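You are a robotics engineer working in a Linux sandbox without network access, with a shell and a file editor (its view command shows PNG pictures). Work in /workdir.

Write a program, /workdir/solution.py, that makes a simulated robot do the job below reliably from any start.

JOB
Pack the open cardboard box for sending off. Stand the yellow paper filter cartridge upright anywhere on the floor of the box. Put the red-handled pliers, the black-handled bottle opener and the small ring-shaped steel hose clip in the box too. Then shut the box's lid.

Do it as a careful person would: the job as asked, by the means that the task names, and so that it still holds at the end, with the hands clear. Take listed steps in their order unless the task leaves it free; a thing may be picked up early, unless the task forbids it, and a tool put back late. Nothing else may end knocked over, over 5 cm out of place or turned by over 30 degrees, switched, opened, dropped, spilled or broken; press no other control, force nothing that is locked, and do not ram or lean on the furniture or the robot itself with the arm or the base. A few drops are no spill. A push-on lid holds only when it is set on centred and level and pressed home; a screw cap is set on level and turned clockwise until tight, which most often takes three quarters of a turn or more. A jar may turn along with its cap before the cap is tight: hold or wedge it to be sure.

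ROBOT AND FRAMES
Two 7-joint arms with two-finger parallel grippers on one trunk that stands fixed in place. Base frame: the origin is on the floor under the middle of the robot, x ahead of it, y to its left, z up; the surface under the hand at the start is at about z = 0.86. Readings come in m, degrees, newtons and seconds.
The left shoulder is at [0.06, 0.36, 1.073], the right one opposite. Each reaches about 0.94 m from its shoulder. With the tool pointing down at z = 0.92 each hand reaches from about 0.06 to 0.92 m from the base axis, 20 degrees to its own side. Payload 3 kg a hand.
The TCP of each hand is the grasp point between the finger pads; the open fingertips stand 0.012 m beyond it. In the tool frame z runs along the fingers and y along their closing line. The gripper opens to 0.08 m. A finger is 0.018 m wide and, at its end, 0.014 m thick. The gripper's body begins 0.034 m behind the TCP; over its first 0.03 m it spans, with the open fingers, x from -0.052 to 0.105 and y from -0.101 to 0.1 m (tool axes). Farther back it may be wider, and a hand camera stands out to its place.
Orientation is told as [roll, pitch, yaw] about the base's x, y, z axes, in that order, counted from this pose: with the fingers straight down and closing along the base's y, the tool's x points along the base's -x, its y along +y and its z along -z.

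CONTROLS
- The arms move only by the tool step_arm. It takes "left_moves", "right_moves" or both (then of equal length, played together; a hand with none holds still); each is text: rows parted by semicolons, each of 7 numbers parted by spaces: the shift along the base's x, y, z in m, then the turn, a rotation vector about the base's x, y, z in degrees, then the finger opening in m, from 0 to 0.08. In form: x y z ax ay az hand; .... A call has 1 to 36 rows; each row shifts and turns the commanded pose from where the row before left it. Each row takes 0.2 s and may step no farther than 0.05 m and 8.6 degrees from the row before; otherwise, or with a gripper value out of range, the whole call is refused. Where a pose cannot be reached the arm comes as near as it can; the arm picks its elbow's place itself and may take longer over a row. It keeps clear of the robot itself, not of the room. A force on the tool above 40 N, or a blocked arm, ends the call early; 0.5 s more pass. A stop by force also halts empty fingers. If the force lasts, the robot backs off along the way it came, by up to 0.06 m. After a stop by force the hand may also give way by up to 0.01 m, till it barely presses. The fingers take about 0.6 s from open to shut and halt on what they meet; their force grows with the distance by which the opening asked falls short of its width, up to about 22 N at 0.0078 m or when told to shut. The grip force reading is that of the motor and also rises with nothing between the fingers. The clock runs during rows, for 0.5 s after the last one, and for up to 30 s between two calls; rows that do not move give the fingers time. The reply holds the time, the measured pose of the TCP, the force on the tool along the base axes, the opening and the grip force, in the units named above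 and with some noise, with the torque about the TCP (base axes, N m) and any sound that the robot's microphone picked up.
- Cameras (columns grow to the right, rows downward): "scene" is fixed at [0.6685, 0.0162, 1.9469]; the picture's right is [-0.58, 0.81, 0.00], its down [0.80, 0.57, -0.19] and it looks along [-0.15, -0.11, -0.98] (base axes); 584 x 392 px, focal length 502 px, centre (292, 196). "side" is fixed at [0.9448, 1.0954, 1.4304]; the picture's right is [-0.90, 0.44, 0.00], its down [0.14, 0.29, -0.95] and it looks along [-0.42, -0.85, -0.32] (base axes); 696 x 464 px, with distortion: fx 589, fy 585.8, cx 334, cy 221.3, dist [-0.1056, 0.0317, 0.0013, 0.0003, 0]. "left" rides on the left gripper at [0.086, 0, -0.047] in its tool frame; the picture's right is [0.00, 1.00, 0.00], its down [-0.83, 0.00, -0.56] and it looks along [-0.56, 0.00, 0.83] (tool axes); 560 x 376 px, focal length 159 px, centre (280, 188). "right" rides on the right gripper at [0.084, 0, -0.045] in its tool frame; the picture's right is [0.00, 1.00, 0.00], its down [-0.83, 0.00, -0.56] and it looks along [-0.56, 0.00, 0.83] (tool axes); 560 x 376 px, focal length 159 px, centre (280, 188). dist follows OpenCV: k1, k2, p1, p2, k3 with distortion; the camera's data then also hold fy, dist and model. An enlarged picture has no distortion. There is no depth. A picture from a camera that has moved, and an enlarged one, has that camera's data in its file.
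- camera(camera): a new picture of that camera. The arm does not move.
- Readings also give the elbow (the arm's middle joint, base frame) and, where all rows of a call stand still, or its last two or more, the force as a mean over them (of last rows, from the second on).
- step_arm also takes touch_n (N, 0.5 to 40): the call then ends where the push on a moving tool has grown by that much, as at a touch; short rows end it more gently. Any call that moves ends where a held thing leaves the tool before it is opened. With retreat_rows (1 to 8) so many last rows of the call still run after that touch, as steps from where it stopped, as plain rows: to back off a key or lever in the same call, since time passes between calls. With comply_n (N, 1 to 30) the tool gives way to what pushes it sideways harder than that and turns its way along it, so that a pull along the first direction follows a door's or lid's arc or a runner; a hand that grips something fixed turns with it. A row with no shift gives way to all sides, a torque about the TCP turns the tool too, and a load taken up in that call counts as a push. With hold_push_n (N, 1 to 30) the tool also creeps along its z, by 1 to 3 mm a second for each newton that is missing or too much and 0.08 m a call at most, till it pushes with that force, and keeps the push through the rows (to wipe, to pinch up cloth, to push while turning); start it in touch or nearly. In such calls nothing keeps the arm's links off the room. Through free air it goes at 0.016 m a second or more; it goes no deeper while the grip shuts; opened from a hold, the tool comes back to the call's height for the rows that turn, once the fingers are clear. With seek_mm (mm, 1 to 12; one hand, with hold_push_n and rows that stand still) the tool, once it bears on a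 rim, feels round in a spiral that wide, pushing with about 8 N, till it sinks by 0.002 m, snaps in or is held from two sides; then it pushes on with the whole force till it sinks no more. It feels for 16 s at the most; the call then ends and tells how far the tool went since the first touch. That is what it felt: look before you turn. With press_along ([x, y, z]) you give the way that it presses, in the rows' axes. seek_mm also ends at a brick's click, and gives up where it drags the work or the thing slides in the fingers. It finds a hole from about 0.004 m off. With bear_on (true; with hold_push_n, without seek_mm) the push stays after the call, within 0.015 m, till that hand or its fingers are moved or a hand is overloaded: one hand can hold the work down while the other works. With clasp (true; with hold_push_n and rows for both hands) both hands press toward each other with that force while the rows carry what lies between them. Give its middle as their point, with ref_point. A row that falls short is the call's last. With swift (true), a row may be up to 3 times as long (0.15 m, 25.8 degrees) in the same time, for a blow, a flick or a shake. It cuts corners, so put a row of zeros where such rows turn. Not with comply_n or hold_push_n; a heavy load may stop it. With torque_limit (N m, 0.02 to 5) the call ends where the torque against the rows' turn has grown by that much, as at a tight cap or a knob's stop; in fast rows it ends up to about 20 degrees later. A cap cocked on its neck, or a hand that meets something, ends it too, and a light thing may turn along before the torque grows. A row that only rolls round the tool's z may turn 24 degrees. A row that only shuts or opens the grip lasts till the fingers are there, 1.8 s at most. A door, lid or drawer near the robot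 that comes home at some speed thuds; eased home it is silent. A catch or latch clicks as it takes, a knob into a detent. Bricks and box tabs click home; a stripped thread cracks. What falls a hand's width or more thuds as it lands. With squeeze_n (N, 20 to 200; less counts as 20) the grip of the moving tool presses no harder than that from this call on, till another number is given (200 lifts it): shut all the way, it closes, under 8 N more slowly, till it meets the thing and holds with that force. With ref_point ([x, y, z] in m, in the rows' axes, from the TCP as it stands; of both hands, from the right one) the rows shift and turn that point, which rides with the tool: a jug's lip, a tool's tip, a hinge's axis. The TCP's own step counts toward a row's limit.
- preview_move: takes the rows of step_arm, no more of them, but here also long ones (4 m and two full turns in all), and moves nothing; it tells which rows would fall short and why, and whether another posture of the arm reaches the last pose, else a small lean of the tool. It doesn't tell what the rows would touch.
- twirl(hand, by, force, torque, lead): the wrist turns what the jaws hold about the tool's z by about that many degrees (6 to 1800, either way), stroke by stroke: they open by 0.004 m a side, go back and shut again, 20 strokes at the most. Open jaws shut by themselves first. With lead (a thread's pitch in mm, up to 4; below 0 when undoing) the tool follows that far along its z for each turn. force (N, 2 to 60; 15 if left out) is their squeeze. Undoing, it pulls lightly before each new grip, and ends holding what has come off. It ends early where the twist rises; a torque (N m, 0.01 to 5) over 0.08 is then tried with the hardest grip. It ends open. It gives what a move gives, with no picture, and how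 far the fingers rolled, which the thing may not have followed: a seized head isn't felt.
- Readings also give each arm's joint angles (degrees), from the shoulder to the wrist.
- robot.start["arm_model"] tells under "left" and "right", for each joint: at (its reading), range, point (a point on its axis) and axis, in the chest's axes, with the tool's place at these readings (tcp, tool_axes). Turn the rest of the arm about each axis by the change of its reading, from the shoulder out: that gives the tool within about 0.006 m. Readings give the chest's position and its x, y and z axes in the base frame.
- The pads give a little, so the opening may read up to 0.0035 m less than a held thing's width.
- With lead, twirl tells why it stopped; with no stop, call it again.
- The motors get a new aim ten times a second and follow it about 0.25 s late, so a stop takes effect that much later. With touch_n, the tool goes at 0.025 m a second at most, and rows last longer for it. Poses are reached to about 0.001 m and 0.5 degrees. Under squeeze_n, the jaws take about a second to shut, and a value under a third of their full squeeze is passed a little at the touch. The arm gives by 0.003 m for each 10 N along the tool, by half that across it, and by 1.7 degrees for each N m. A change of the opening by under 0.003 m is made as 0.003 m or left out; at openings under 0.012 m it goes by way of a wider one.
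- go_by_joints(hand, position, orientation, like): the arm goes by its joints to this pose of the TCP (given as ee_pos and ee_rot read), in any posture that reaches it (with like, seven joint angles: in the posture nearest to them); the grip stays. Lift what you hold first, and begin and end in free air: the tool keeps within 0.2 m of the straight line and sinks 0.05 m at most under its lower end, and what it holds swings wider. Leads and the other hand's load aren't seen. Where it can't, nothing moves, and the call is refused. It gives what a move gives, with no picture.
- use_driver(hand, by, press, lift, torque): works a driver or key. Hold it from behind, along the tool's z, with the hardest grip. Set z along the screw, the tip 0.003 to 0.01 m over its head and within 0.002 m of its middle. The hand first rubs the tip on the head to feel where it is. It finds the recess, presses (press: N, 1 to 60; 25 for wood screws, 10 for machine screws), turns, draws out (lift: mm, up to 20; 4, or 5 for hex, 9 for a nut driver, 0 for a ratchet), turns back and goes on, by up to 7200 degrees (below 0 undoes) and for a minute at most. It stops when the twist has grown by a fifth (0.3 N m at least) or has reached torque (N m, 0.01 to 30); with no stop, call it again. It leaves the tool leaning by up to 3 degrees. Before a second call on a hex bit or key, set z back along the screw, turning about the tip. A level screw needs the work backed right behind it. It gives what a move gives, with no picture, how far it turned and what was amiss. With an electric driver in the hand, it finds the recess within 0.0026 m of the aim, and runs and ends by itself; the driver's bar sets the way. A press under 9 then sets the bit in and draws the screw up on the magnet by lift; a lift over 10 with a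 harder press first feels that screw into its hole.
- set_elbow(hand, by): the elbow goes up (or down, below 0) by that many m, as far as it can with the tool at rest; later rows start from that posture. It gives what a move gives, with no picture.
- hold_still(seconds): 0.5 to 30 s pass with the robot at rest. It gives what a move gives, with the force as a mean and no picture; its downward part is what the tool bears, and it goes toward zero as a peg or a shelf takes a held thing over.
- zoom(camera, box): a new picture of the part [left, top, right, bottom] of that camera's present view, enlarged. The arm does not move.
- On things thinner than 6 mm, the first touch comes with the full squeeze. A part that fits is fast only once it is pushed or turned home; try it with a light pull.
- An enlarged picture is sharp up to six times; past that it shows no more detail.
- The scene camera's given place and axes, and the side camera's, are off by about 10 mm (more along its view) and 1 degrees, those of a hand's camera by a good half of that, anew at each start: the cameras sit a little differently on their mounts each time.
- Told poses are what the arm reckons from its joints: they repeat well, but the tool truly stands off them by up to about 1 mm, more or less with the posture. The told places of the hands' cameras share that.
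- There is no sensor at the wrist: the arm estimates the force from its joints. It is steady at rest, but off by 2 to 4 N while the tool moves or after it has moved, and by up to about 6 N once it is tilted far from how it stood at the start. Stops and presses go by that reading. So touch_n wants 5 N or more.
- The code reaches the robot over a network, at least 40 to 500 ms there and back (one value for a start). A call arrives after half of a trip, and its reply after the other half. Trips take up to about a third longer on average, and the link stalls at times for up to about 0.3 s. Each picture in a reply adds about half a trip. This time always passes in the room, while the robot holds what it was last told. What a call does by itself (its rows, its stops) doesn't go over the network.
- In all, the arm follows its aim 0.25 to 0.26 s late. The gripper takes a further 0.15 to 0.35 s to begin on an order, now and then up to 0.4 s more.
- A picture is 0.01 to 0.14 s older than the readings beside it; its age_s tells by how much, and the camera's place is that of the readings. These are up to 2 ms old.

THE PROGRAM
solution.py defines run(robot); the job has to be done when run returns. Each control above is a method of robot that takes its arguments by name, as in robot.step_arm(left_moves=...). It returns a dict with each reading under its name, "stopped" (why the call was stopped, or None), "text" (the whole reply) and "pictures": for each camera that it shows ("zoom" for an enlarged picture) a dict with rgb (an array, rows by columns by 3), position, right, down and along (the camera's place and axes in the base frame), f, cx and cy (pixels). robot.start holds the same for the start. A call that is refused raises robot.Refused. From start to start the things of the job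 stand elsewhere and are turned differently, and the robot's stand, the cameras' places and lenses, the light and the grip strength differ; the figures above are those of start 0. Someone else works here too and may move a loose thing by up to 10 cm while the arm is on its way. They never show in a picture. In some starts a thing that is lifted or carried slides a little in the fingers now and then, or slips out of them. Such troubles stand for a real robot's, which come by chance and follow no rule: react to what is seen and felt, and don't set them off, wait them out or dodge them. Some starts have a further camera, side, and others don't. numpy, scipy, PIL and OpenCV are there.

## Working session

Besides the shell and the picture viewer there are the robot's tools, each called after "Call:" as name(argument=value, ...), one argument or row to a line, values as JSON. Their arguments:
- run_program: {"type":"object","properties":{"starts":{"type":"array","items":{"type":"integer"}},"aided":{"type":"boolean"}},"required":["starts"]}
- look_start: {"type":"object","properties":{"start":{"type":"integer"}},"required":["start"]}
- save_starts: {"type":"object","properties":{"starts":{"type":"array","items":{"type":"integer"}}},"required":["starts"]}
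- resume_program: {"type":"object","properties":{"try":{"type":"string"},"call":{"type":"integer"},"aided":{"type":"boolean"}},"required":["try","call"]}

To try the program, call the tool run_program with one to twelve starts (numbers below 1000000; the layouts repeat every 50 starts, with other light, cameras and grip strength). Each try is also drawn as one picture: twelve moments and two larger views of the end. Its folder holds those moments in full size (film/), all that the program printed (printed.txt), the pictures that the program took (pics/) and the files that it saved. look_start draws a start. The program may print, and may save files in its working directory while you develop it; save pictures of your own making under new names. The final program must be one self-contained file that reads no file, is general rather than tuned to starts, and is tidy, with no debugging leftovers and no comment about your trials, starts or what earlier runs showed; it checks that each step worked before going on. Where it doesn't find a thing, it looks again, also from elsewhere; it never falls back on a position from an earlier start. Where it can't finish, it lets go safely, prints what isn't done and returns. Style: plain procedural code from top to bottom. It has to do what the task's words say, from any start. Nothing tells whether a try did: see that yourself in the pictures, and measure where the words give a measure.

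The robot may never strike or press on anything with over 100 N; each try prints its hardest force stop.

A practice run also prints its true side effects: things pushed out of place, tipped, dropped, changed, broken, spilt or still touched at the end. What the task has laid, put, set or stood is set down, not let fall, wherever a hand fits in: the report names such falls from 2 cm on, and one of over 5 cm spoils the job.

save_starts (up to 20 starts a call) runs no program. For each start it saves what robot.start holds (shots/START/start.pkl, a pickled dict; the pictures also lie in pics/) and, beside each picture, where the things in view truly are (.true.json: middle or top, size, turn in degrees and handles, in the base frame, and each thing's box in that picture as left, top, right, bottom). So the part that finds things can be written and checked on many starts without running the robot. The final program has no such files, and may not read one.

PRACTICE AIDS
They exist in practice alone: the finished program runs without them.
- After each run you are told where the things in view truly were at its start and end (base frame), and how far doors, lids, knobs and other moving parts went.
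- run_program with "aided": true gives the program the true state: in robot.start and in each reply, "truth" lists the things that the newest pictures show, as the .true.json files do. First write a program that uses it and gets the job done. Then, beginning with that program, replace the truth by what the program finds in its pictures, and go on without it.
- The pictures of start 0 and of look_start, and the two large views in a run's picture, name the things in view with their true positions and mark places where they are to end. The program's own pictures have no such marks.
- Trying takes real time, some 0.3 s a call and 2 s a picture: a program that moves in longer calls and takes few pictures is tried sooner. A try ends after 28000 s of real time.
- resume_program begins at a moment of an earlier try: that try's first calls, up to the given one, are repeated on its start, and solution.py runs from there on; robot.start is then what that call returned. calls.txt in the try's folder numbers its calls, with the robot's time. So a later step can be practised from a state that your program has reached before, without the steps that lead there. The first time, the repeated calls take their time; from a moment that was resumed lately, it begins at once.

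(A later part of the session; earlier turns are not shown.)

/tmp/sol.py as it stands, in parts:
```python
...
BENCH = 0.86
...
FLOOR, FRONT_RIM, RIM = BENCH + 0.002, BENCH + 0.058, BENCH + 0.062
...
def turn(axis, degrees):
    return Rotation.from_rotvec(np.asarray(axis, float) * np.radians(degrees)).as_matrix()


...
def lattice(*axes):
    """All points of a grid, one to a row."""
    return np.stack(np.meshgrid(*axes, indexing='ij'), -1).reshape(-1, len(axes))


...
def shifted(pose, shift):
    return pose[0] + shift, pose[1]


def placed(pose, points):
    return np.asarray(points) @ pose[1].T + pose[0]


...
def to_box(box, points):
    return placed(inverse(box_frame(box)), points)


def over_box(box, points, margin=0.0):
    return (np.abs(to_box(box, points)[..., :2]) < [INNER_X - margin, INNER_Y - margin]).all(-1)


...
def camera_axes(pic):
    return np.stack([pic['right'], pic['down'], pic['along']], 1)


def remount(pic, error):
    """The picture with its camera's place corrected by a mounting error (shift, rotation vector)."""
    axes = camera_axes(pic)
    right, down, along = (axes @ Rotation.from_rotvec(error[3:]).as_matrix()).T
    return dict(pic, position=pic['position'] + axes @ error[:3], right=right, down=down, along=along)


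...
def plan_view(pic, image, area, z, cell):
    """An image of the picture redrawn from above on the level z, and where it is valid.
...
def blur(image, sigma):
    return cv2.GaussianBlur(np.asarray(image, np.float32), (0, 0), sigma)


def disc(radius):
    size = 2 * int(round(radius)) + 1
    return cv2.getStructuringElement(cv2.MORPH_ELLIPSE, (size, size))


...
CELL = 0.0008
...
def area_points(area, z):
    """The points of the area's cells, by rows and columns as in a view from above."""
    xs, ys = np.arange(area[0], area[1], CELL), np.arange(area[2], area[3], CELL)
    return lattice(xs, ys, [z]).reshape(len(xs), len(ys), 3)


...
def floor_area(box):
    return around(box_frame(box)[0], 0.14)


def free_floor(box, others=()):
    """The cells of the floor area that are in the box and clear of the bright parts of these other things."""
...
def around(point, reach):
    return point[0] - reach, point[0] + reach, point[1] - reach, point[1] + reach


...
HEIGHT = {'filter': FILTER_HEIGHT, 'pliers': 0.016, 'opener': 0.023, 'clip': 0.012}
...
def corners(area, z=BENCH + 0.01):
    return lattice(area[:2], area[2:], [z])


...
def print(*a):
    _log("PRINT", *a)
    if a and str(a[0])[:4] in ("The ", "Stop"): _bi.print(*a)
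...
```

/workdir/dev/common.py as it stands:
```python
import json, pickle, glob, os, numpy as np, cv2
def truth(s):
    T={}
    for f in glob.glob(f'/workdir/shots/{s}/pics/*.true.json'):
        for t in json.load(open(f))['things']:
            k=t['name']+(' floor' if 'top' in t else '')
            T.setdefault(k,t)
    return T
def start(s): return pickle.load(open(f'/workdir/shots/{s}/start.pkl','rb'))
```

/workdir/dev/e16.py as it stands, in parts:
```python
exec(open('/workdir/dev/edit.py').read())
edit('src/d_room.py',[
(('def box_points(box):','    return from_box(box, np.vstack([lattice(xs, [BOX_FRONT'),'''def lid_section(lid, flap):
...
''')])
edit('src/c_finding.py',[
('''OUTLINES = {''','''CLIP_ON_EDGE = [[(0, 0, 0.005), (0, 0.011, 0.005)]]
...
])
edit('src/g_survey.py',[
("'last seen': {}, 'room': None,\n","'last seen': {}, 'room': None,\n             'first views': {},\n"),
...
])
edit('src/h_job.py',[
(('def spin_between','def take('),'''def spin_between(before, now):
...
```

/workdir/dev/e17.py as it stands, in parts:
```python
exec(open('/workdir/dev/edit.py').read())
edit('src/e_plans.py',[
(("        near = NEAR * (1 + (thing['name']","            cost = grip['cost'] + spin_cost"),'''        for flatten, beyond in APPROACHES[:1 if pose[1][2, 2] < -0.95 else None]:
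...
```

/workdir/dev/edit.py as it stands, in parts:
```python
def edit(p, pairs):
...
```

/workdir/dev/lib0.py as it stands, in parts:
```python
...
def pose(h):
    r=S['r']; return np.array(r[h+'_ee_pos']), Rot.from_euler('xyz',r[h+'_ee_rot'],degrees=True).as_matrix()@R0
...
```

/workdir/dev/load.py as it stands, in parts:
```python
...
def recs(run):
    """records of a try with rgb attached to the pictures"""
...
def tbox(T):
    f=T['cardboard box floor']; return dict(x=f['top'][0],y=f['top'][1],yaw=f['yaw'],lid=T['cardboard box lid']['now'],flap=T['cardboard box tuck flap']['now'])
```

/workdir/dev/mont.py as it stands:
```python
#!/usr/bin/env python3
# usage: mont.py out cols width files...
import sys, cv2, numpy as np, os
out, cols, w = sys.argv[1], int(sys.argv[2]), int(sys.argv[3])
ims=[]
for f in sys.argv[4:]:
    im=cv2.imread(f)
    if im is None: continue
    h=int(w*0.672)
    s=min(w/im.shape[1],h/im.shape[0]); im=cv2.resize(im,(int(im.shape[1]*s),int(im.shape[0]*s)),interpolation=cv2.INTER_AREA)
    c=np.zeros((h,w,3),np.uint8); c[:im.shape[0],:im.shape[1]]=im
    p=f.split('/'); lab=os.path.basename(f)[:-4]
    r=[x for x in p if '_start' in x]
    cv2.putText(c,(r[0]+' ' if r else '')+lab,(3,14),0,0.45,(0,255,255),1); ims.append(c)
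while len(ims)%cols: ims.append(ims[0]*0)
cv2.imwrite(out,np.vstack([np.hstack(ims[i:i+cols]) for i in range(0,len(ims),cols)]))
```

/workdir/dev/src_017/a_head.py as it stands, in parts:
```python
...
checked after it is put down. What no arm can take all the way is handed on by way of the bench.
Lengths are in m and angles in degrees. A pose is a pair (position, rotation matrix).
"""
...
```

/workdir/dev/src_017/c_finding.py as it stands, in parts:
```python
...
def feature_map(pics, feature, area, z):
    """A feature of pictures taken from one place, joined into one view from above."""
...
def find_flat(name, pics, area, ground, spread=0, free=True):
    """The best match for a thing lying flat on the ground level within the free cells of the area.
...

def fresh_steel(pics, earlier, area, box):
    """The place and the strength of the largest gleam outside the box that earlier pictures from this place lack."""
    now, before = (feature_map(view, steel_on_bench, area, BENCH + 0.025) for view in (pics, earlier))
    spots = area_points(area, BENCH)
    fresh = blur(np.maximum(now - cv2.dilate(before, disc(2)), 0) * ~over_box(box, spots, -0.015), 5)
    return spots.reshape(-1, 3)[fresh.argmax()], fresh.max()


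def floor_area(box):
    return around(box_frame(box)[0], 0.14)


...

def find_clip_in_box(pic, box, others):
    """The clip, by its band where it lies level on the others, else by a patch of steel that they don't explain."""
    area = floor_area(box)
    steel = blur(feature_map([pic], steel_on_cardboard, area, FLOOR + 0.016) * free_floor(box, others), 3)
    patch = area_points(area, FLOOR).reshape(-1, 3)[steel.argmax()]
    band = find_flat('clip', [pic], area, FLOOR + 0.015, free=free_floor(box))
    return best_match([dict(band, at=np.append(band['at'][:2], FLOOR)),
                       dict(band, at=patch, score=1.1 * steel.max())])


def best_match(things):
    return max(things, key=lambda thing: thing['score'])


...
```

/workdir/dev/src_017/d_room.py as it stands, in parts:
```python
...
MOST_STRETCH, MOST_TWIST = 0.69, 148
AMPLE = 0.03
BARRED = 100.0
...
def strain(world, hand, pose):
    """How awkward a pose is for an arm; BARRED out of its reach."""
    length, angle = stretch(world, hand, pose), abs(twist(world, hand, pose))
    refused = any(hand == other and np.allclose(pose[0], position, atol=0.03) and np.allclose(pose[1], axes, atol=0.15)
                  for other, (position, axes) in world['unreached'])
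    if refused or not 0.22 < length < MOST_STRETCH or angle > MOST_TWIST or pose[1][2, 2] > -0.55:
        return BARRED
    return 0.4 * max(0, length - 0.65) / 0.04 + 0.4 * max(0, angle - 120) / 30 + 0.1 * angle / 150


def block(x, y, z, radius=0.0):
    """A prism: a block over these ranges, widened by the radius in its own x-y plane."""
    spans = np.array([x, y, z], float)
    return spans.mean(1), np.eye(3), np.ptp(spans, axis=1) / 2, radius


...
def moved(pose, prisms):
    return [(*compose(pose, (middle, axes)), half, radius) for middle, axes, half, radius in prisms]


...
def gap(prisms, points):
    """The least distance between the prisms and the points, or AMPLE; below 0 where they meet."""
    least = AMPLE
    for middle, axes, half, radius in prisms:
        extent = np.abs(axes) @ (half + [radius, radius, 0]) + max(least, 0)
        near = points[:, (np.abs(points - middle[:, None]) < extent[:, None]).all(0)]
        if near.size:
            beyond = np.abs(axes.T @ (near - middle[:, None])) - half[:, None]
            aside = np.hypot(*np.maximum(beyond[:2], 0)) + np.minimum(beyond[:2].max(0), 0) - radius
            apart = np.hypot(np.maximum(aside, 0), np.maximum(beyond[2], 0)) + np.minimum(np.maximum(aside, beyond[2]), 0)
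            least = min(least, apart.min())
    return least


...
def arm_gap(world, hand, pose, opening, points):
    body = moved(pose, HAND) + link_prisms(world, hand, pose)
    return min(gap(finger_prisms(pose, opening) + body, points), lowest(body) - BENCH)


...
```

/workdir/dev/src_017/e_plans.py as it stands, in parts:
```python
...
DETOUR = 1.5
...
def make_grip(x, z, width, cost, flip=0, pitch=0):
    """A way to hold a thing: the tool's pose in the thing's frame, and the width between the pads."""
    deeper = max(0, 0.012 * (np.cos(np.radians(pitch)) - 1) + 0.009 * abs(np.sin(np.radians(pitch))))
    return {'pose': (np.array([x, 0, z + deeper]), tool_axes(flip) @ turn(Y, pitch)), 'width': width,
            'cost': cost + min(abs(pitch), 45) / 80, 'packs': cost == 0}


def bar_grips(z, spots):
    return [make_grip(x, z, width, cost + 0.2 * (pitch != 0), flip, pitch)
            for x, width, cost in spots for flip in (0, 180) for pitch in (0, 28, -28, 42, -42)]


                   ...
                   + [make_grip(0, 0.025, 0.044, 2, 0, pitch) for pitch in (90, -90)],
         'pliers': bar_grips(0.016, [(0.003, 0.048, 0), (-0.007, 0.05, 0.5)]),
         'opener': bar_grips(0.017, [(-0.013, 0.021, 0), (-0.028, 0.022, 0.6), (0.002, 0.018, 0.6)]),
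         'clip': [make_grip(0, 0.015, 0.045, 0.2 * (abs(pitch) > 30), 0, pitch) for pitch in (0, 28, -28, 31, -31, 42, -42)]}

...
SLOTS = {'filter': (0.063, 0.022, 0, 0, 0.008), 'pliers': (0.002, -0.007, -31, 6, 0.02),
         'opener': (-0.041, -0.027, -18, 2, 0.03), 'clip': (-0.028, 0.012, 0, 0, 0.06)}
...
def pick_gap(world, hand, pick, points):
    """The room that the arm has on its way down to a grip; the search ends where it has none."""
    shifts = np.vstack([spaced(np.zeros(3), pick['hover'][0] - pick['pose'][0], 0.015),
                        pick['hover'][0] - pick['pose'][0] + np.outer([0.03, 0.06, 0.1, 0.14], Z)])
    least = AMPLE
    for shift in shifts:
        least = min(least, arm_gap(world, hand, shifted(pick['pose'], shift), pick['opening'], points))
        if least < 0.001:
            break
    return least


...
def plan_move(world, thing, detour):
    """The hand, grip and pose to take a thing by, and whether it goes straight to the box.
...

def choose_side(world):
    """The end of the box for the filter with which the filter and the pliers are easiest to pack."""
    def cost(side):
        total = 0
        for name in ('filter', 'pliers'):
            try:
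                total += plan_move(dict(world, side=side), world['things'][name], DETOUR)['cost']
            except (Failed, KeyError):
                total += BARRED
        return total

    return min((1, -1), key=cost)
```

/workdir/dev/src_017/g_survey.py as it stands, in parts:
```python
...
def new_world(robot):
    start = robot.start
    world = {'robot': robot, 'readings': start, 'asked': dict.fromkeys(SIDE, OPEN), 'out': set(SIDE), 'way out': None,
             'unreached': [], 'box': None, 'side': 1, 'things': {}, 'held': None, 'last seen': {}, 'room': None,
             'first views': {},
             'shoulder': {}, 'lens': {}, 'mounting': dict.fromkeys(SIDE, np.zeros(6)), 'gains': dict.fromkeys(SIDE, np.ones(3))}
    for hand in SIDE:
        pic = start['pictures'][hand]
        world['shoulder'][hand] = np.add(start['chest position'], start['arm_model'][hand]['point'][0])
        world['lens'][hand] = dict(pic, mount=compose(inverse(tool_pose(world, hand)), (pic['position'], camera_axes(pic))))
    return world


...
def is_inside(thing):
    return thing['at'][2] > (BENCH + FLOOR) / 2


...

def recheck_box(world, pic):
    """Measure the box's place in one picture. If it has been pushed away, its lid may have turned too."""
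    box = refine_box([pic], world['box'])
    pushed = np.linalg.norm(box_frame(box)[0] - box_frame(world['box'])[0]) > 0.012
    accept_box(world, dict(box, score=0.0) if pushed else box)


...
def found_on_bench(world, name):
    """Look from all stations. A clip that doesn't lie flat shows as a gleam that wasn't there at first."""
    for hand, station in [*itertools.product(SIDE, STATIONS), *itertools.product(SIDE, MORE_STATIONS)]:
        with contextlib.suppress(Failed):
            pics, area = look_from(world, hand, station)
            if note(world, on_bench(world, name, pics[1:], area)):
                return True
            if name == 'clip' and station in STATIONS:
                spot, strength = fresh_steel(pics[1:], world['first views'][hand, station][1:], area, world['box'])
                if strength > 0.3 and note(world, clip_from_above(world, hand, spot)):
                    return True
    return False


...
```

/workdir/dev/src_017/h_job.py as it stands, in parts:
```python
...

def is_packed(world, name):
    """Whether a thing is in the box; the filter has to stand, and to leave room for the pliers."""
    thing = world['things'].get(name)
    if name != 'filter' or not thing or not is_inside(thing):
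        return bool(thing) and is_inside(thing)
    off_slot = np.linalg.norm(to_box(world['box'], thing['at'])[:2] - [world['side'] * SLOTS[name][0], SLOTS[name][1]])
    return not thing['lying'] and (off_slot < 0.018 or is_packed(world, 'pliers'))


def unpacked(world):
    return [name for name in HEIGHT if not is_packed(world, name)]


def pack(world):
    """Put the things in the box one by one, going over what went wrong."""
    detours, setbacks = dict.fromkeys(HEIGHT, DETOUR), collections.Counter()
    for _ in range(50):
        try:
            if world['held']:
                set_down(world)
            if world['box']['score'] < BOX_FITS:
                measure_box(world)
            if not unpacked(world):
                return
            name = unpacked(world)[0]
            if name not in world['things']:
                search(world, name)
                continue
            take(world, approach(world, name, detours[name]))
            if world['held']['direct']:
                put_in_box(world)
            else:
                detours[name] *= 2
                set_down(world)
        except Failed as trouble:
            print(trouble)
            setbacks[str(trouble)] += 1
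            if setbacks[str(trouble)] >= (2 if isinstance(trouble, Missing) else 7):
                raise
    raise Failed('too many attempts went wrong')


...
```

```bash
cd /workdir && cat > dev/carry2.py <<'EOF'
import pickle,sys,numpy as np,re
name=sys.argv[1]
for run in sys.argv[2:]:
    D=pickle.load(open(f'/workdir/runs/{run}/rec.pkl','rb')); T=D['track']
    for l in open(f'/workdir/runs/{run}/log.txt'):
        m=re.match(r'\[(\d+) \d+s\] approach (\w+) (\w+) direct (\w+) .* lean (\d+)',l)
        if m and m[2]==name:
            c,h=int(m[1]),m[3]; o=[]; t0=None
            for k,r in [(k,r) for k,r in T if k>c][1:12]:
                t0=t0 or r['time_s']
                s=r['stopped'] or ''
                if 'left the tool' in s: o.append('LOST@%.0fs z%.3f'%(r['time_s']-t0,r[h+'_ee_pos'][2])); break
                if r[h+'_grasp_force']<5: break
                o.append('%.1f/%.0f'%(r[h+'_opening']*1e3,r[h+'_grasp_force']))
            print(run[1:].replace('start',''),h[0],m[4][0],m[5],' '.join(o))
EOF
python3 dev/carry2.py pliers $(ls runs | grep "^01[3457]_")
```

```text
13_0 l T 0 48.3/22 48.3/22 48.3/22 48.3/22 48.3/22 48.3/22
13_3 l F 0 48.2/31 48.2/30 48.2/31 48.2/31 48.2/31 48.2/31
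13_3 r T 0 48.2/31 48.2/31 48.2/32 48.2/30 48.2/31 48.2/31
13_4 l T 0 48.2/25 48.2/25 48.2/26 48.2/25 48.2/24 48.2/25
13_5 l F 0 48.2/23 48.2/23 48.2/23 48.2/23 48.2/23 48.2/24
13_5 r T 0 48.2/22 48.2/23 48.2/22 48.2/23 48.2/23 48.2/22
13_8 l T 0 48.4/23 48.4/23 48.4/23 48.4/23 48.4/23 48.4/23
13_9 l F 0 48.3/24 LOST@2s z0.930
13_9 l F 0 48.3/24 48.3/24 47.9/22 47.9/23 47.9/23 47.9/23
13_9 r T 0 48.3/24 48.3/24 48.3/24 48.3/24 48.3/24 48.3/25
14_10 l T 0 48.4/20 48.4/20 48.4/21 48.4/21 48.4/21 48.4/21
14_11 l T 0 48.2/31 48.2/19 48.2/19 48.2/20 48.2/19 48.2/20 48.2/19
14_2 l F 0 48.2/23 LOST@2s z0.945
14_2 l F 0 48.4/23 LOST@2s z0.945
14_2 l F 0 48.2/23 48.2/23 48.2/23 48.2/22 48.2/23 48.2/23
14_2 r T 0 48.4/23 48.1/22 48.1/22 48.1/22 48.1/22 48.1/22
14_6 l F 0 48.1/40 48.1/40 48.1/40 48.1/40 48.1/40 48.1/40
14_6 r T 0 48.1/40 48.1/40 48.1/40 48.1/39 48.1/39 48.1/39
14_7 l F 0 49.3/21 49.5/13 49.5/13 49.5/12 LOST@12s z0.926
14_7 l F 0 48.3/20 48.5/13 48.5/13 48.5/13 48.4/13 48.4/13
14_7 r T 0 48.4/22 48.6/13 48.4/13 48.4/13 48.4/13 48.4/12 48.4/13
14_9 l F 0 48.5/24 48.5/24 48.5/24 48.5/24 48.5/24 48.5/24
14_9 r T 0 48.3/24 48.3/24 48.3/24 48.3/24 48.3/24 48.3/24 48.3/24
15_12 l T 0 48.0/45 48.0/45 48.0/45 48.0/45 48.0/45 48.0/45
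15_13 r F 0 48.3/34 48.3/34 48.3/34 48.3/34 48.3/34 48.3/34
15_13 r T 0 48.3/34 48.3/34 48.3/34 48.3/34 48.3/33 48.3/34 48.3/34
15_14 l F 0 48.3/40 LOST@2s z0.946
15_14 l F 0 48.1/40 48.1/40 48.1/40 48.1/40 48.1/40 48.1/39
15_14 r T 0 48.1/40 48.1/39 48.1/40 48.1/39 48.1/40 48.1/40
15_15 l T 0 48.2/30 48.2/30 48.2/30 48.2/30 48.2/30 48.2/30 48.2/30
15_16 l F 0 48.2/34 48.2/34 48.2/34 48.2/34 48.2/34 48.2/33
15_16 r T 0 48.4/34 48.4/34 LOST@5s z0.964
15_16 r T 0 48.4/34 48.4/34 48.4/34 48.4/34 48.4/33 48.4/34
15_17 r T 0 48.3/32 48.3/34 48.3/32 48.3/33 48.3/33 48.3/33 48.3/33
15_18 l T 0 48.3/30 48.3/31 48.3/30 48.3/31 48.3/31 48.3/31 48.3/30
15_7 l F 0 48.3/21 48.3/21 48.3/21 48.3/21 48.3/21 48.3/21
15_7 r T 0 48.4/21 48.4/21 48.4/21 48.4/21 48.4/21 48.4/21 48.4/21
17_12 l T 0 48.3/45 48.3/45 48.3/45 48.3/45 48.3/45 48.3/45 48.3/44
17_18 l T 0 48.3/31 48.3/31 48.3/31 48.3/31 48.3/30 48.3/31 48.3/31
17_19 l F 0 48.3/42 48.3/41 48.3/41 48.3/42 48.3/42 48.3/42
17_19 r T 0 48.3/42 LOST@2s z0.944
17_19 r T 0 48.3/42 48.3/42 48.3/42 48.3/42 48.0/41 48.0/41
17_20 l T 0 48.3/37 48.3/36 47.5/34 LOST@13s z0.995
17_21 l T 0 LOST@0s z0.877
17_22 r T 0 48.3/39 48.3/38 LOST@10s z1.033
17_23 r T 0 48.1/39 48.1/38 48.1/38 48.1/37 48.1/38 48.1/38
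17_24 r T 0 48.2/39 48.2/39 48.2/38 48.2/39 48.2/39 48.2/39
17_25 l T 0 48.2/31 48.2/31 48.2/31 48.2/31 47.9/29 47.9/30
```

```bash
cd /workdir && for n in filter opener clip; do python3 dev/carry2.py $n $(ls runs | grep "^01[457]_") | awk '{s=""; last=""; for(i=5;i<=NF;i++){split($i,a,"/"); if(last=="" || a[1]-last>0.25 || last-a[1]>0.25 || $i~/LOST|z/){s=s" "$i; last=a[1]; n++}} if (split(s,b," ")>1) print $1,$2,$3,$4,s}' | tr '\n' '|'; echo; done; grep "held filter" runs/01[2-7]*/log.txt | sed 's/runs.//; s/.log.txt.//' | cut -c1-100 | awk '{k=$1; sub(/\[.*/,"",k); if (c[k]++<3) print}'
```

```text
14_7 r T 0  43.5/21 LOST@7s z1.150|14_9 l F 38  43.9/24 LOST@2s z0.962|15_7 r T 0  43.8/21 LOST@13s z1.079|17_16 r T 0  44.0/34 LOST@7s z0.995|17_19 r T 25  43.2/41 LOST@6s z1.002|17_25 r T 25  43.4/31 LOST@5s z0.985|17_25 r T 25  43.4/30 43.1/30|
14_7 r T 0  19.4/21 19.0/21|15_12 r T 0  19.8/45 19.5/45|15_15 l F 0  19.3/30 LOST@4s z0.947|15_15 r T 0  20.0/30 19.3/30|15_7 r T 0  19.6/21 19.1/21|17_20 l T 0  19.2/37 18.4/37 17.3/37|17_20 l T 0  19.2/37 LOST@5s z0.954|17_20 r T 0  19.4/37 LOST@6s z0.961|17_21 l T 0  19.1/42 18.7/42|17_22 r T 0  19.2/38 LOST@7s z0.979|17_22 r T 0  19.2/39 LOST@2s z0.948|17_23 r T 0  19.2/38 LOST@4s z0.957|17_23 r T 0  19.2/38 LOST@2s z0.947|17_25 l T 0  19.3/31 18.8/31|
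14_10 r T 0  40.3/20 39.4/18|14_7 l F 0  40.2/20 39.6/19 LOST@5s z0.945|14_9 r T 0  39.4/24 LOST@2s z0.937|14_9 r T 0  40.1/23 39.8/22|15_7 l F 0  40.2/20 LOST@2s z0.945|17_19 r T 28  40.0/42 LOST@6s z0.968|17_22 r T 0  39.3/39 LOST@5s z0.962|17_23 r T 28  39.2/37 38.9/37|
012_start0[120 210s]   held filter off [-1  0 -7] yaw -0 tilt 1 op 0.043 z 1.009
012_start0[123 212s]   held filter off [-1  0 -7] yaw -0 tilt 1 op 0.043 z 0.978
012_start0[125 215s]   held filter off [ 0  0 -7] yaw -0 tilt 1 op 0.043 z 0.921
012_start6[64 98s]   held filter off [ 27  29 -88] yaw 0 tilt 0 op 0.0085 z 0.992
012_start7[69 113s]   held filter off [ -2   0 -22] yaw 0 tilt 0 op 0.0243 z 0.928
012_start9[71 108s]   held filter off [-6  0  0] yaw -0 tilt 0 op 0.0439 z 0.954
012_start9[73 111s]   held filter off [-5  1  0] yaw -0 tilt 0 op 0.0439 z 0.969
012_start9[75 113s]   held filter off [-6  0  0] yaw -0 tilt 1 op 0.0439 z 0.969
013_start0[87 145s]   held filter off [-4  0 -2] yaw -0 tilt 4 op 0.043 z 0.920
013_start9[78 129s]   held filter off [ -2   9 -26] yaw -0 tilt 0 op 0.0 z 0.925
014_start7[65 109s]   held filter off [  -5  -15 -246] yaw -0 tilt 0 op 0.0377 F 0.2 z 1.150
014_start9[73 124s]   held filter off [ -4   2 -63] yaw -0 tilt 0 op 0.0379 F 0.0 z 0.962
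014_start9[93 162s]   held filter off [-2  0 -5] yaw 0 tilt 2 op 0.0432 F 23.3 z 1.150
014_start9[95 165s]   held filter off [-2  0 -5] yaw 0 tilt 1 op 0.043 F 23.0 z 1.010
015_start7[67 126s]   held filter off [   5   -7 -173] yaw 0 tilt 0 op 0.0355 F 0.1 z 1.079
017_start16[71 132s]   held filter off [  6  23 -89] yaw 0 tilt 0 op 0.034 F 0.1 z 0.995
017_start19[66 137s]   held filter off [ 39   6 -97] yaw 0 tilt 0 op 0.0333 F 0.0 z 1.002
017_start19[87 187s]   held filter off [-1  0 -4] yaw 0 tilt 1 op 0.0429 F 41.5 z 1.008
017_start19[90 190s]   held filter off [-1  0 -4] yaw 0 tilt 1 op 0.0429 F 41.5 z 0.978
017_start22[66 133s]   held filter off [-1  1  0] yaw -0 tilt 25 op 0.0431 F 39.0 z 1.029
017_start25[65 126s]   held filter off [ 38  -9 -78] yaw -0 tilt 0 op 0.0333 F 0.1 z 0.985
```

```bash
cd /workdir && cat dev/pic.py; grep "in_box\|refine_box" runs/017_start22/log.txt | sed -n 1,40p | awk -F'[][ ]' '$2>220 && $2<290' | cut -c1-120; grep "refine_box" runs/017_start20/log.txt | sed -n 1,8p | cut -c1-120; python3 dev/pic.py 3 560 017_start22:228,270,276
```

```text
#!/usr/bin/env python3
# usage: pic.py cols width run:call ...   montage of the pictures taken at these calls
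import sys,subprocess
exec(open('/workdir/dev/load.py').read())
fs=[];C={}
for a in sys.argv[3:]:
    run,calls=a.split(':')
    D=C.setdefault(run,None) or recs(run); C[run]=D
    L=[r for r in D['rec'] if r['fn']=='look']
    for c in calls.split(','):
        r=[r for r in L if r['call']<=int(c)][-1]; fs.append(D['fill'](r['out'])['file'])
subprocess.run(['python3','/workdir/dev/mont.py','/workdir/dev/m.png',sys.argv[1],sys.argv[2]]+fs)
[228 381s] refine_box box 0.970 lid 129.4 flap 57 err [0.7 1. ] 0.5 true lid 131.0 flap 59.0 front 0.4 at 0.567 -0.283 7
[228 381s] in_box filter 0.98 err [ 0.2 -0.3] 0 tilt 0
[228 381s] in_box pliers 0.58 err [-14.7   0.3] -3 tilt 149
[228 381s] in_box opener 0.83 err [-0.4 -0.7] -2 tilt 161
[258 442s] refine_box box 0.980 lid 129.4 flap 57 err [-3.8  0.4] 0.2 true lid 131.0 flap 59.0 front 0.4 at 0.567 -0.283
[270 456s] refine_box box 0.966 lid 129.4 flap 57 err [0.5 0.4] 0.5 true lid 131.0 flap 59.0 front 0.4 at 0.567 -0.283 7
[270 456s] in_box filter 0.99 err [-0.1  0. ] 0 tilt 0
[270 456s] in_box pliers 0.59 err [-14.9  -0. ] -3 tilt 149
[270 456s] in_box opener 0.77 err [-0.3 -1.1] -2 tilt 160
[270 456s] in_box clip 0.35 err [  8.2 -35.6] 58 tilt 36
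[276 464s] refine_box box 0.967 lid 129.4 flap 57 err [0.4 0.7] 0.5 true lid 131.0 flap 59.0 front 0.4 at 0.567 -0.283 7
[276 464s] in_box clip 0.37 err [  7.9 -35.1] 56 tilt 36
[279 469s] refine_box box 0.971 lid 129.4 flap 57 err [ 0.1 -0. ] 0.3 true lid 131.0 flap 59.0 front 0.4 at 0.567 -0.283
[279 469s] in_box clip 0.39 err [  9.6 -37.8] 62 tilt 36
[47 52s] refine_box box 0.955 lid 130.5 flap 63 err [-0.4  2.3] 0.7 true lid 130.1 flap 59.0 front 0.0 at 0.583 -0.252 -
[53 91s] refine_box box 0.959 lid 129.2 flap 60 err [-0.7  1.6] 0.3 true lid 130.1 flap 59.0 front 0.0 at 0.583 -0.252 -
[67 131s] refine_box box 0.971 lid 129.2 flap 60 err [-0.4  1.5] 0.8 true lid 130.1 flap 59.0 front 0.0 at 0.583 -0.252 
[79 146s] refine_box box 0.979 lid 129.2 flap 60 err [-0.4  1. ] 0.7 true lid 130.1 flap 59.0 front -0.0 at 0.583 -0.252
[105 193s] refine_box box 0.969 lid 129.2 flap 60 err [-1.2  0.6] 0.3 true lid 130.2 flap 59.0 front 0.1 at 0.584 -0.254
[124 230s] refine_box box 0.967 lid 129.2 flap 60 err [-2.1  0.6] 0.8 true lid 130.2 flap 59.0 front 0.1 at 0.584 -0.254
[225 388s] refine_box box 0.905 lid 129.2 flap 60 err [-2.1  1.4] -0.2 true lid 130.2 flap 59.0 front 0.1 at 0.584 -0.25
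[237 402s] refine_box box 0.968 lid 129.2 flap 60 err [-1.1  0.6] 0.3 true lid 130.2 flap 59.0 front 0.1 at 0.584 -0.254
```

View /workdir/dev/m.png

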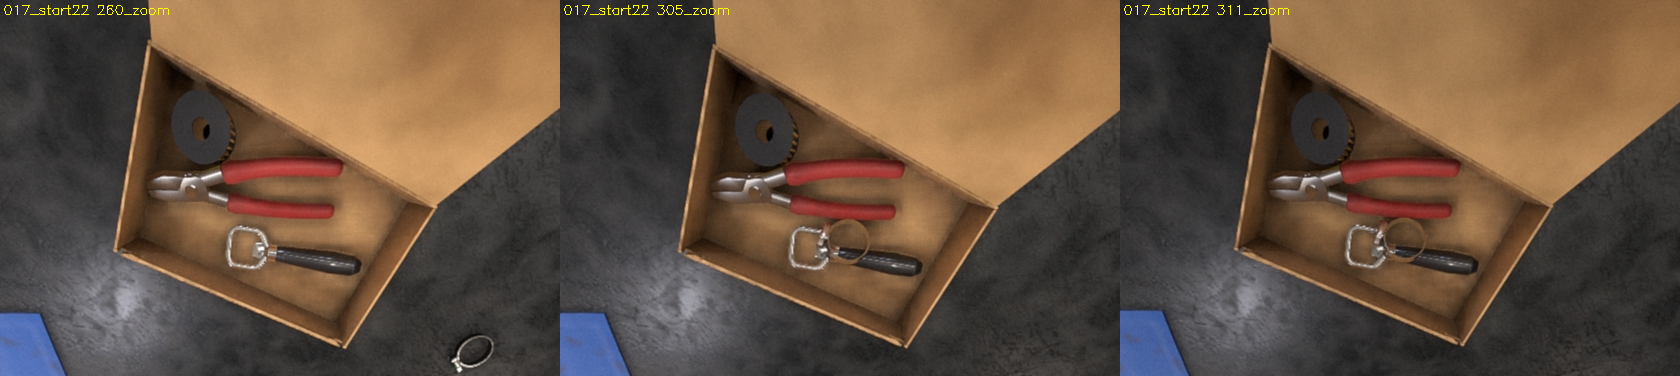

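```bash
cd /workdir && cat dev/edit.py; cat > dev/t_chg.py <<'EOF'
exec(open('/workdir/dev/load.py').read())
def change(pic, earlier, box, thr=0.12):
    area = floor_area(box)
    now, before = (blur(plan_view(p, np.log(p['rgb'].astype(np.float32) + 20), area, FLOOR + 0.016, CELL)[0], 0.7) for p in (pic, earlier))
    d = np.maximum(now - cv2.dilate(before, disc(1)), cv2.erode(before, disc(1)) - now).max(-1)
    m = blur((d > thr) * free_floor(box), 16)
    return area_points(area, FLOOR).reshape(-1, 3)[m.argmax()], m.max()
for run in sys.argv[1:]:
    D = recs(run); seen = []; out = []
    for r in D['rec']:
        if r['fn'] == 'in_box' and r['args'][1]['call'] not in [s['args'][1]['call'] for s in seen]: seen.append(r)
    for a, b in zip(seen, seen[1:]):
        pa, pb = a['args'][1], b['args'][1]
        if np.linalg.norm(pa['position'] - pb['position']) > .01 or np.abs(camera_axes(pa) - camera_axes(pb)).max() > .05 or pa['hand'] != pb['hand']: continue
        box = tbox(b['truth']) if 'cardboard box tuck flap' in b['truth'] else b['box']
        ins = lambda r: {n for n in HEIGHT if n in r['truth'] and over_box(box, np.array(r['truth'][n]['centre']))}
        new = ins(b) - ins(a)
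        if new - {'clip'}: continue
        res = [change(D['fill'](pb), D['fill'](pa), b['box'], t) for t in (.08, .12, .18)]
        out.append(('CLIP' if new else 'none') + ' ' + '/'.join('%.3f' % s for _, s in res) + (' e%.0f t%d' % (np.linalg.norm(res[1][0][:2] - b['truth']['clip']['centre'][:2]) * 1e3, b['truth']['clip']['tilt']) if new else ''))
    print(run, ' | '.join(out[:5]))
EOF
python3 dev/t_chg.py $(ls runs | grep "^01[457]_")
```

```text
def edit(p, pairs):
    p='/workdir/'+p; s=open(p).read()
    for a,b in pairs:
        if isinstance(a,tuple):
            i=s.index(a[0]); j=s.index(a[1],i) if a[1] else len(s); s=s[:i]+b+s[j:]
        else:
            assert s.count(a)==1,(p,a,s.count(a)); s=s.replace(a,b)
    open(p,'w').write(s)
014_start10 CLIP 0.883/0.809/0.662 e2 t4
014_start11 CLIP 0.996/0.980/0.909 e6 t1
014_start2 CLIP 0.868/0.791/0.557 e11 t25
014_start6 CLIP 0.881/0.785/0.598 e2 t8
014_start7 CLIP 0.917/0.487/0.362 e9 t1
014_start9 CLIP 0.925/0.865/0.722 e6 t13 | none 0.043/0.019/0.009
015_start12 CLIP 0.856/0.765/0.519 e1 t3
015_start13 CLIP 0.847/0.784/0.655 e8 t47 | none 0.991/0.913/0.100
015_start14 CLIP 0.833/0.699/0.479 e5 t2
015_start15 CLIP 0.989/0.955/0.827 e14 t30
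015_start16 CLIP 0.871/0.774/0.580 e3 t3
015_start17 CLIP 0.705/0.534/0.380 e14 t5
015_start18 
015_start7 none 0.279/0.067/0.016
017_start12 CLIP 0.955/0.898/0.729 e1 t3
017_start16 
017_start18 CLIP 0.703/0.579/0.418 e5 t37
017_start19 CLIP 0.922/0.852/0.728 e5 t30 | none 0.145/0.068/0.035
017_start20 CLIP 0.901/0.838/0.713 e1 t16
017_start21 CLIP 0.854/0.731/0.439 e3 t1
017_start22 CLIP 0.803/0.742/0.574 e5 t36 | none 0.613/0.260/0.057
017_start23 CLIP 0.952/0.891/0.724 e4 t2
017_start24 CLIP 0.919/0.835/0.659 e4 t1
017_start25 CLIP 0.885/0.846/0.720 e2 t28 | none 0.217/0.094/0.027
```

```bash
cd /workdir && cat > dev/e18.py <<'EOF'
exec(open('/workdir/dev/edit.py').read())
edit('src/c_finding.py', [
 (("def fresh_steel(", "def floor_area("), '''def strongest(image, area, z):
    """The place and the value of the highest cell in a view of the area from above."""
    return area_points(area, z).reshape(-1, 3)[image.argmax()], image.max()


def fresh_steel(pics, earlier, area, box):
    """The largest gleam outside the box on bench where earlier pictures from this place show none."""
    now, before = (feature_map(view, steel_on_bench, area, BENCH + 0.025) for view in (pics, earlier))
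    bare = cv2.dilate(blur(before, 2), disc(10)) < 0.4
    bare &= ~over_box(box, area_points(area, BENCH), -0.015)
    return strongest(blur(np.maximum(now - cv2.dilate(before, disc(2)), 0) * bare, 5), area, BENCH)


'''),
 (("def find_clip_in_box(", "def best_match("), '''def floor_change(pic, earlier, box):
    """Where the floor of the box looks other than in an earlier picture from this place."""
    now, before = (blur(plan_view(view, np.log(view['rgb'] + np.float32(20)), floor_area(box), FLOOR + 0.016, CELL)[0], 0.7)
                   for view in (pic, earlier))
    floor = free_floor(box)
    now -= np.median((now - before)[floor], 0)
    return floor & (np.maximum(now - cv2.dilate(before, disc(1)), cv2.erode(before, disc(1)) - now).max(-1) > 0.18)


def find_clip_in_box(pic, box, others, earlier):
    """The clip: by its band, by a patch of steel that the others don't explain, or by the change since it came.

    The earlier picture, if there is one, shows the box without the clip.
    """
    area = floor_area(box)
    band = find_flat('clip', [pic], area, FLOOR + 0.015, free=free_floor(box))
    signs = [1.1 * blur(feature_map([pic], steel_on_cardboard, area, FLOOR + 0.016) * free_floor(box, others), 3)]
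    if earlier and np.allclose(earlier['position'], pic['position'], atol=0.01):
        signs.append(2.5 * blur(floor_change(pic, earlier, box), 16))
    patches = [dict(band, at=at, score=min(score, 1.0)) for at, score in (strongest(sign, area, FLOOR) for sign in signs)]
    return best_match([dict(band, at=np.append(band['at'][:2], FLOOR))] + patches)


''')])
edit('src/d_room.py', [
 ("""    if refused or not 0.22 < length < MOST_STRETCH or angle > MOST_TWIST or pose[1][2, 2] > -0.55:
        return BARRED
""", """    excess = max(0, 100 * (length - MOST_STRETCH), angle - MOST_TWIST)
    if refused or excess or length < 0.22 or pose[1][2, 2] > -0.55:
        return BARRED + excess
"""),
 ('"""How awkward a pose is for an arm; BARRED out of its reach."""', '"""How awkward a pose is for an arm; BARRED or more out of its reach."""')])
edit('src/e_plans.py', [
 ("bar_grips(0.016,", "bar_grips(0.013,"), ("bar_grips(0.017,", "bar_grips(0.0145,"), ("make_grip(0, 0.015, 0.045", "make_grip(0, 0.0135, 0.045"),
 ('''"""The room that the arm has on its way down to a grip; the search ends where it has none."""''',
  '''"""The room that the fingers have to shut, and the arm on its way down; the search ends where there is none."""'''),
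 ("""    least = AMPLE
    for shift in shifts:
        least = min(least, arm_gap(world, hand, shifted(pick['pose'], shift), pick['opening'], points))
        if least < 0.001:
            break
""", """    least = gap(moved(pick['pose'], [block((-0.009, 0.009), pick['opening'] * np.array([-0.5, 0.5]), (-0.034, 0.012))]), points)
    for shift in shifts:
        if least < 0.001:
            break
        least = min(least, arm_gap(world, hand, shifted(pick['pose'], shift), pick['opening'], points))
"""),
 (("def choose_side(", None), '''def move_cost(world, name):
    try:
        return plan_move(world, world['things'][name], DETOUR)['cost']
    except (Failed, KeyError):
        return BARRED


def choose_side(world):
    """The end of the box for the filter with which the filter and the pliers are easiest to pack."""
    return min((1, -1), key=lambda side: sum(move_cost(dict(world, side=side), name) for name in ('filter', 'pliers')))
''')])
edit('src/g_survey.py', [
 ("'first views': {},", "'first views': {}, 'box without clip': None,"),
 ("find_clip_in_box(pic, box, others)", "find_clip_in_box(pic, box, others, world['box without clip'])"),
 ("""    recheck_box(world, pic)
    return pic
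""", """    recheck_box(world, pic)
    if not turned_by and 'clip' in world['things'] and not is_inside(world['things']['clip']):
        world['box without clip'] = pic
    return pic
"""),
 ("strength > 0.3 and", "strength > 0.4 and")])
edit('src/h_job.py', [
 (("def is_packed(", "def pack("), '''def unpacked(world):
    """The things that are not in the box, or not upright if they have to be."""
    packed = [name for name, thing in world['things'].items() if is_inside(thing) and not (name == 'filter' and thing['lying'])]
    return [name for name in HEIGHT if name not in packed]


def next_thing(world):
    """The first thing that is not packed; before the pliers, the filter if it stands in their way and can be moved."""
    name = unpacked(world)[0]
    if name == 'pliers':
        slot = [world['side'] * SLOTS['filter'][0], SLOTS['filter'][1]]
        if np.linalg.norm(to_box(world['box'], world['things']['filter']['at'])[:2] - slot) > 0.018:
            if move_cost(world, 'filter') < 6:
                return 'filter'
            world['side'] = choose_side(world)
    return name


'''),
 ("name = unpacked(world)[0]\n            if name not in", "name = next_thing(world)\n            if name not in")])
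EOF
python3 dev/e18.py && dev/build.sh && sed -i 's/res = \[change.*/res = [strongest(2.5*blur(floor_change(D["fill"](pb), D["fill"](pa), b["box"]),16),floor_area(b["box"]),FLOOR)]*2/; s/for _, s in res)/for _, s in res[:1])/' dev/t_chg.py && python3 dev/t_chg.py $(ls runs | grep "^01[457]_") | tr '\n' ';'; cat dev/t_plan.py
```

```text
1817 solution.py
014_start10 CLIP 1.720 e1 t4;014_start11 CLIP 1.527 e4 t1;014_start2 CLIP 1.203 e13 t25;014_start6 CLIP 1.613 e3 t8;014_start7 CLIP 1.380 e3 t1;014_start9 CLIP 1.176 e10 t13 | none 0.022;015_start12 CLIP 1.481 e2 t3;015_start13 CLIP 1.366 e4 t47 | none 0.168;015_start14 CLIP 1.479 e5 t2;015_start15 CLIP 1.235 e9 t30;015_start16 CLIP 1.301 e9 t3;015_start17 CLIP 0.911 e19 t5;015_start18 ;015_start7 none 0.038;017_start12 CLIP 1.514 e7 t3;017_start16 ;017_start18 CLIP 1.505 e5 t37;017_start19 CLIP 1.453 e7 t30 | none 0.090;017_start20 CLIP 2.049 e1 t16;017_start21 CLIP 1.553 e3 t1;017_start22 CLIP 1.052 e5 t36 | none 0.049;017_start23 CLIP 1.586 e9 t2;017_start24 CLIP 1.474 e9 t1;017_start25 CLIP 1.536 e4 t28 | none 0.070;import glob,time,sys
for f in sorted(glob.glob('/workdir/src/[a-e]_*.py')): exec(open(f).read())
exec(open('/workdir/dev/common.py').read())
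np.set_printoptions(precision=3,suppress=True,linewidth=170)
NM={'new filter element':'filter','pliers':'pliers','bottle opener':'opener','hose clip':'clip'}
def mine(n,t):
    off={'pliers':[0,.008,0],'clip':[.0005,.0055,0]}.get(n,[0,0,0])
    c=np.array(t['centre'])+turn(Z,t['yaw'])@off; c[2]=BENCH
    return dict(name=n,at=c,yaw=t['yaw']-(90 if n=='clip' else 0),lying=n!='filter')
def make(s):
    T=truth(s); f=T['cardboard box floor']
    return dict(box=dict(x=f['top'][0],y=f['top'][1],yaw=f['yaw'],lid=130.1,flap=59),things={n:mine(n,T[N]) for N,n in NM.items()},unreached=[],
      shoulder={'left':np.array([.06,.36,1.073]),'right':np.array([.06,-.36,1.073])})
def room(W):
    sh=(len(np.arange(*SHARED_AREA[:2],ROOM_CELL)),len(np.arange(*SHARED_AREA[2:],ROOM_CELL))); b=np.ones(sh,np.uint8)
    P=obstacles(W).T; c=np.clip(np.round((P[:,:2]-SHARED_AREA[::2])/ROOM_CELL).astype(int),0,np.array(sh)-1); b[tuple(c.T)]=0
    b[:40]=0; b[235:]=0; b[:,[0,-1]]=0
    cv2.fillConvexPoly(b,np.round((from_box(W['box'],[[-.12,-.07,0],[.12,-.07,0],[.12,.07,0],[-.12,.07,0]])[:,:2]-SHARED_AREA[::2])/ROOM_CELL).astype(int)[:,::-1],0)
    W['room']=cv2.distanceTransform(b,cv2.DIST_L2,5)*ROOM_CELL
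if __name__=='__main__':
  for s in map(int,sys.argv[1:]):
    try: W=make(s)
    except KeyError as e: print(s,'missing',e); continue
    t0=time.time(); W['side']=choose_side(W); o=['%+d'%W['side']]
    try:
      for n in HEIGHT:
        for k in range(3):
            p=plan_move(W,W['things'][n],1.5*3**k); pitch=np.linalg.norm(yaw_and_lean(p['pose'][1])[1])
            tag='%s%s%s'%(p['hand'][0],'%.0f'%pitch if pitch>1 else '','' if p['grip']['cost']<.35 else '*')
            if p['direct']:
                c,pose,spot=best_packing(W,p['hand'],n,p['grip']); fr=compose(pose,inverse(p['grip']['pose']))
                W['things'][n]=dict(W['things'][n],at=np.r_[fr[0][:2],FLOOR],yaw=bearing(fr[1][:,0])); o.append('%s %s %.1f+%.1f|'%(n[0].upper(),tag,p['cost']-c,c)); break
            room(W); c,pose=best_set_down(W,p); fr=compose(pose,inverse(p['grip']['pose']))
            W['things'][n]=dict(W['things'][n],at=fr[0],yaw=bearing(fr[1][:,0])); o.append('via %s %.1f'%(tag,c))
    except Exception as e: o.append('FAIL %r'%e)
    print(s,' '.join(o),'%.0fs'%(time.time()-t0),flush=True)
```

```bash
cd /workdir && cat > dev/t_fresh.py <<'EOF'
exec(open('/workdir/dev/load.py').read())
def views(D):
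    L=[r for r in D['rec'] if r['fn']=='look']; out=[]
    for i,r in enumerate(L[:-4]):
        if r['out']['f']<170 and all(q['call']==r['call']+k+1 for k,q in enumerate(L[i+1:i+5])): out.append(L[i:i+5])
    return out
for run,first in (('016_start7','015_start7'),('017_start22','017_start22'),('015_start13','015_start13'),('014_start9','014_start9')):
    D=recs(run); F=recs(first); V0=[v for v in views(F) if v[0]['call']<50]
    o=[]
    for v in views(D):
        if run==first and v[0]['call']<50: continue
        h=v[0]['out']['hand']; pics=[D['fill'](r['out']) for r in v[1:]]
        m=[w for w in V0 if w[0]['out']['hand']==h and np.linalg.norm(w[0]['out']['position']-v[0]['out']['position'])<.02]
        if not m: continue
        old=[remount(F['fill'](r['out']),F['mounting'][h]) for r in m[0][1:]]
        R=v[0]['readings']; under=np.array(R[h+'_ee_pos'])*[1,1,0],turn(Z,round(R[h+'_ee_rot'][2]/90)*90)
        tiles=[placed(under,corners(around(mm,0.12))) for mm in lattice([-0.09,0.15],[-0.115,0.115])]
        lo,hi=np.min(tiles,(0,1)),np.max(tiles,(0,1))
        spot,s=fresh_steel(pics,old,(lo[0],hi[0],lo[1],hi[1]),v[0]['box'])
        o.append('%.2f%s'%(s,'!'*int(np.linalg.norm(spot[:2]-v[0]['truth']['clip']['centre'][:2])<.03)))
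    print(run,' '.join(o))
EOF
python3 dev/t_fresh.py; (python3 dev/t_plan.py $(seq 0 2 29) > /tmp/p0.txt &  python3 dev/t_plan.py $(seq 1 2 29) > /tmp/p1.txt; wait); sort -n /tmp/p0.txt /tmp/p1.txt
```

```text
016_start7 0.68! 0.73!
017_start22 0.06 0.07 0.11 0.03 0.13 0.06 0.07 0.09 0.04 0.07 0.03 0.11 0.08 0.08 0.16 0.10 0.06 0.06 0.09 0.14 0.09 0.10 0.07 0.09 0.11 0.06 0.04
015_start13 0.14 0.05 0.04 0.02 0.08 0.07
014_start9 0.06 0.07 0.14 0.03 0.35 0.15
0 +1 F r25 0.4+0.0| P l 0.0+2.6| O r 0.1+1.9| C r 0.9+0.8| 26s
1 +1 F r 0.0+0.3| via l 2.7 P r 0.1+2.5| O r 0.0+1.9| C r 0.0+0.8| 21s
2 +1 F r25 0.3+0.1| via l 2.7 P r 0.0+2.3| via l 1.9 O r 0.0+1.9| C r 0.2+3.9| 32s
3 +1 F r25 0.3+0.0| via l 2.4 P r 0.0+2.4| via l 1.9 O r 0.0+1.9| C r28* 0.4+2.0| 25s
4 -1 F r 0.0+0.3| P l 0.0+2.5| O l 0.0+2.4| C l 0.0+0.9| 26s
5 +1 F r 0.0+0.3| via l 2.5 P r 0.0+2.5| O r 0.0+1.8| C r 1.2+0.8| 20s
6 +1 F r 0.0+0.3| via l 2.8 P r 0.0+2.5| via l 1.9 O r 0.0+1.8| C r 0.0+0.8| 22s
7 -1 F r 0.0+0.3| via l 2.6 P r 0.1+2.5| via l 2.2 O r 0.0+2.2| via l 0.8 C r 0.0+0.7| 32s
8 +1 F r25 0.3+0.0| P l 0.1+3.2| via l 2.3 O r 0.0+1.9| C r 0.0+4.1| 29s
9 -1 via l38* 0.8 F r25 0.3+0.1| via l 2.6 P r 0.1+2.4| via l 2.3 O r 0.0+2.1| via l28* 3.2 C r 0.0+2.6| 42s
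10 +1 F l 0.0+0.3| P l 0.0+2.5| O l 0.0+2.2| C l28* 0.8+2.9| 27s
11 -1 F r 0.0+0.3| P l 0.0+2.5| O l 0.0+2.4| C l28* 1.0+0.9| 23s
12 +1 F r25 0.3+0.1| P l 0.1+4.1| via l28* 2.7 O r 0.1+1.9| via r28* 6.6 C r28* 0.4+4.7| 43s
13 -1 F r25 0.4+0.1| via r 4.4 P r 0.3+3.1| via l 2.1 O r 0.1+1.8| C r 0.0+6.8| 29s
14 +1 F r25 0.3+0.0| via l 2.6 P r 0.0+2.6| O r 0.5+1.9| C r 0.0+0.9| 22s
15 +1 F r25 0.3+0.1| via l 3.3 P r 0.0+2.4| via l 2.4 O r 0.0+2.0| C r28* 0.4+0.4| 30s
16 +1 F r 0.0+0.3| via l 2.6 P r 0.0+2.5| via l 2.0 O r 0.0+1.9| C r 1.2+0.7| 20s
17 -1 F r25 0.3+0.0| P r 0.0+4.7| via l 2.5 O r 0.0+2.4| C r 0.0+3.2| 27s
18 -1 F l25 0.8+0.6| P l 0.0+2.7| O l 0.0+2.7| via l31* 4.4 C l28* 0.4+2.6| 42s
19 +1 F r25 0.3+0.1| via l 2.8 P r 0.1+2.5| via l 1.9 O r 0.0+1.9| C r28* 0.8+3.6| 31s
20 -1 F r 0.0+0.3| P l 0.1+2.9| via l 2.3 O r 0.0+2.2| C r 0.0+0.8| 25s
21 -1 F r25 0.4+0.0| P l 0.0+2.4| O l 0.0+2.1| C l 0.0+0.7| 25s
22 -1 F r25 0.6+0.0| P r 0.1+2.7| via l 2.0 O r 0.0+1.9| C r 0.0+2.8| 25s
23 +1 F r25 0.3+0.0| P r 0.0+2.4| via l 2.0 O r 0.0+2.0| C r28* 0.4+1.9| 26s
24 -1 F r 0.0+0.3| P r 0.0+2.5| O l 0.0+2.4| C r 0.0+0.8| 24s
25 +1 F r25 0.4+0.0| P l 0.0+2.8| via l 1.9 O r 0.0+1.9| via l 1.1 C r 0.0+1.0| 32s
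26 +1 F r25 0.3+0.0| via l 2.4 P r 0.0+2.4| via l 2.0 O r 0.0+2.0| C r28* 0.7+1.9| 29s
27 -1 F r25 0.3+0.1| P r 0.1+2.4| via l 2.2 O r 0.0+2.1| C r 0.0+2.4| 27s
28 +1 F r25 0.3+0.0| via l 2.4 P r 0.0+2.4| O r 0.0+2.1| C r28* 0.4+0.7| 27s
29 +1 F r 0.0+0.3| via l 2.5 P r 0.0+2.5| O r 0.2+1.9| C r 0.0+0.7| 22s
```

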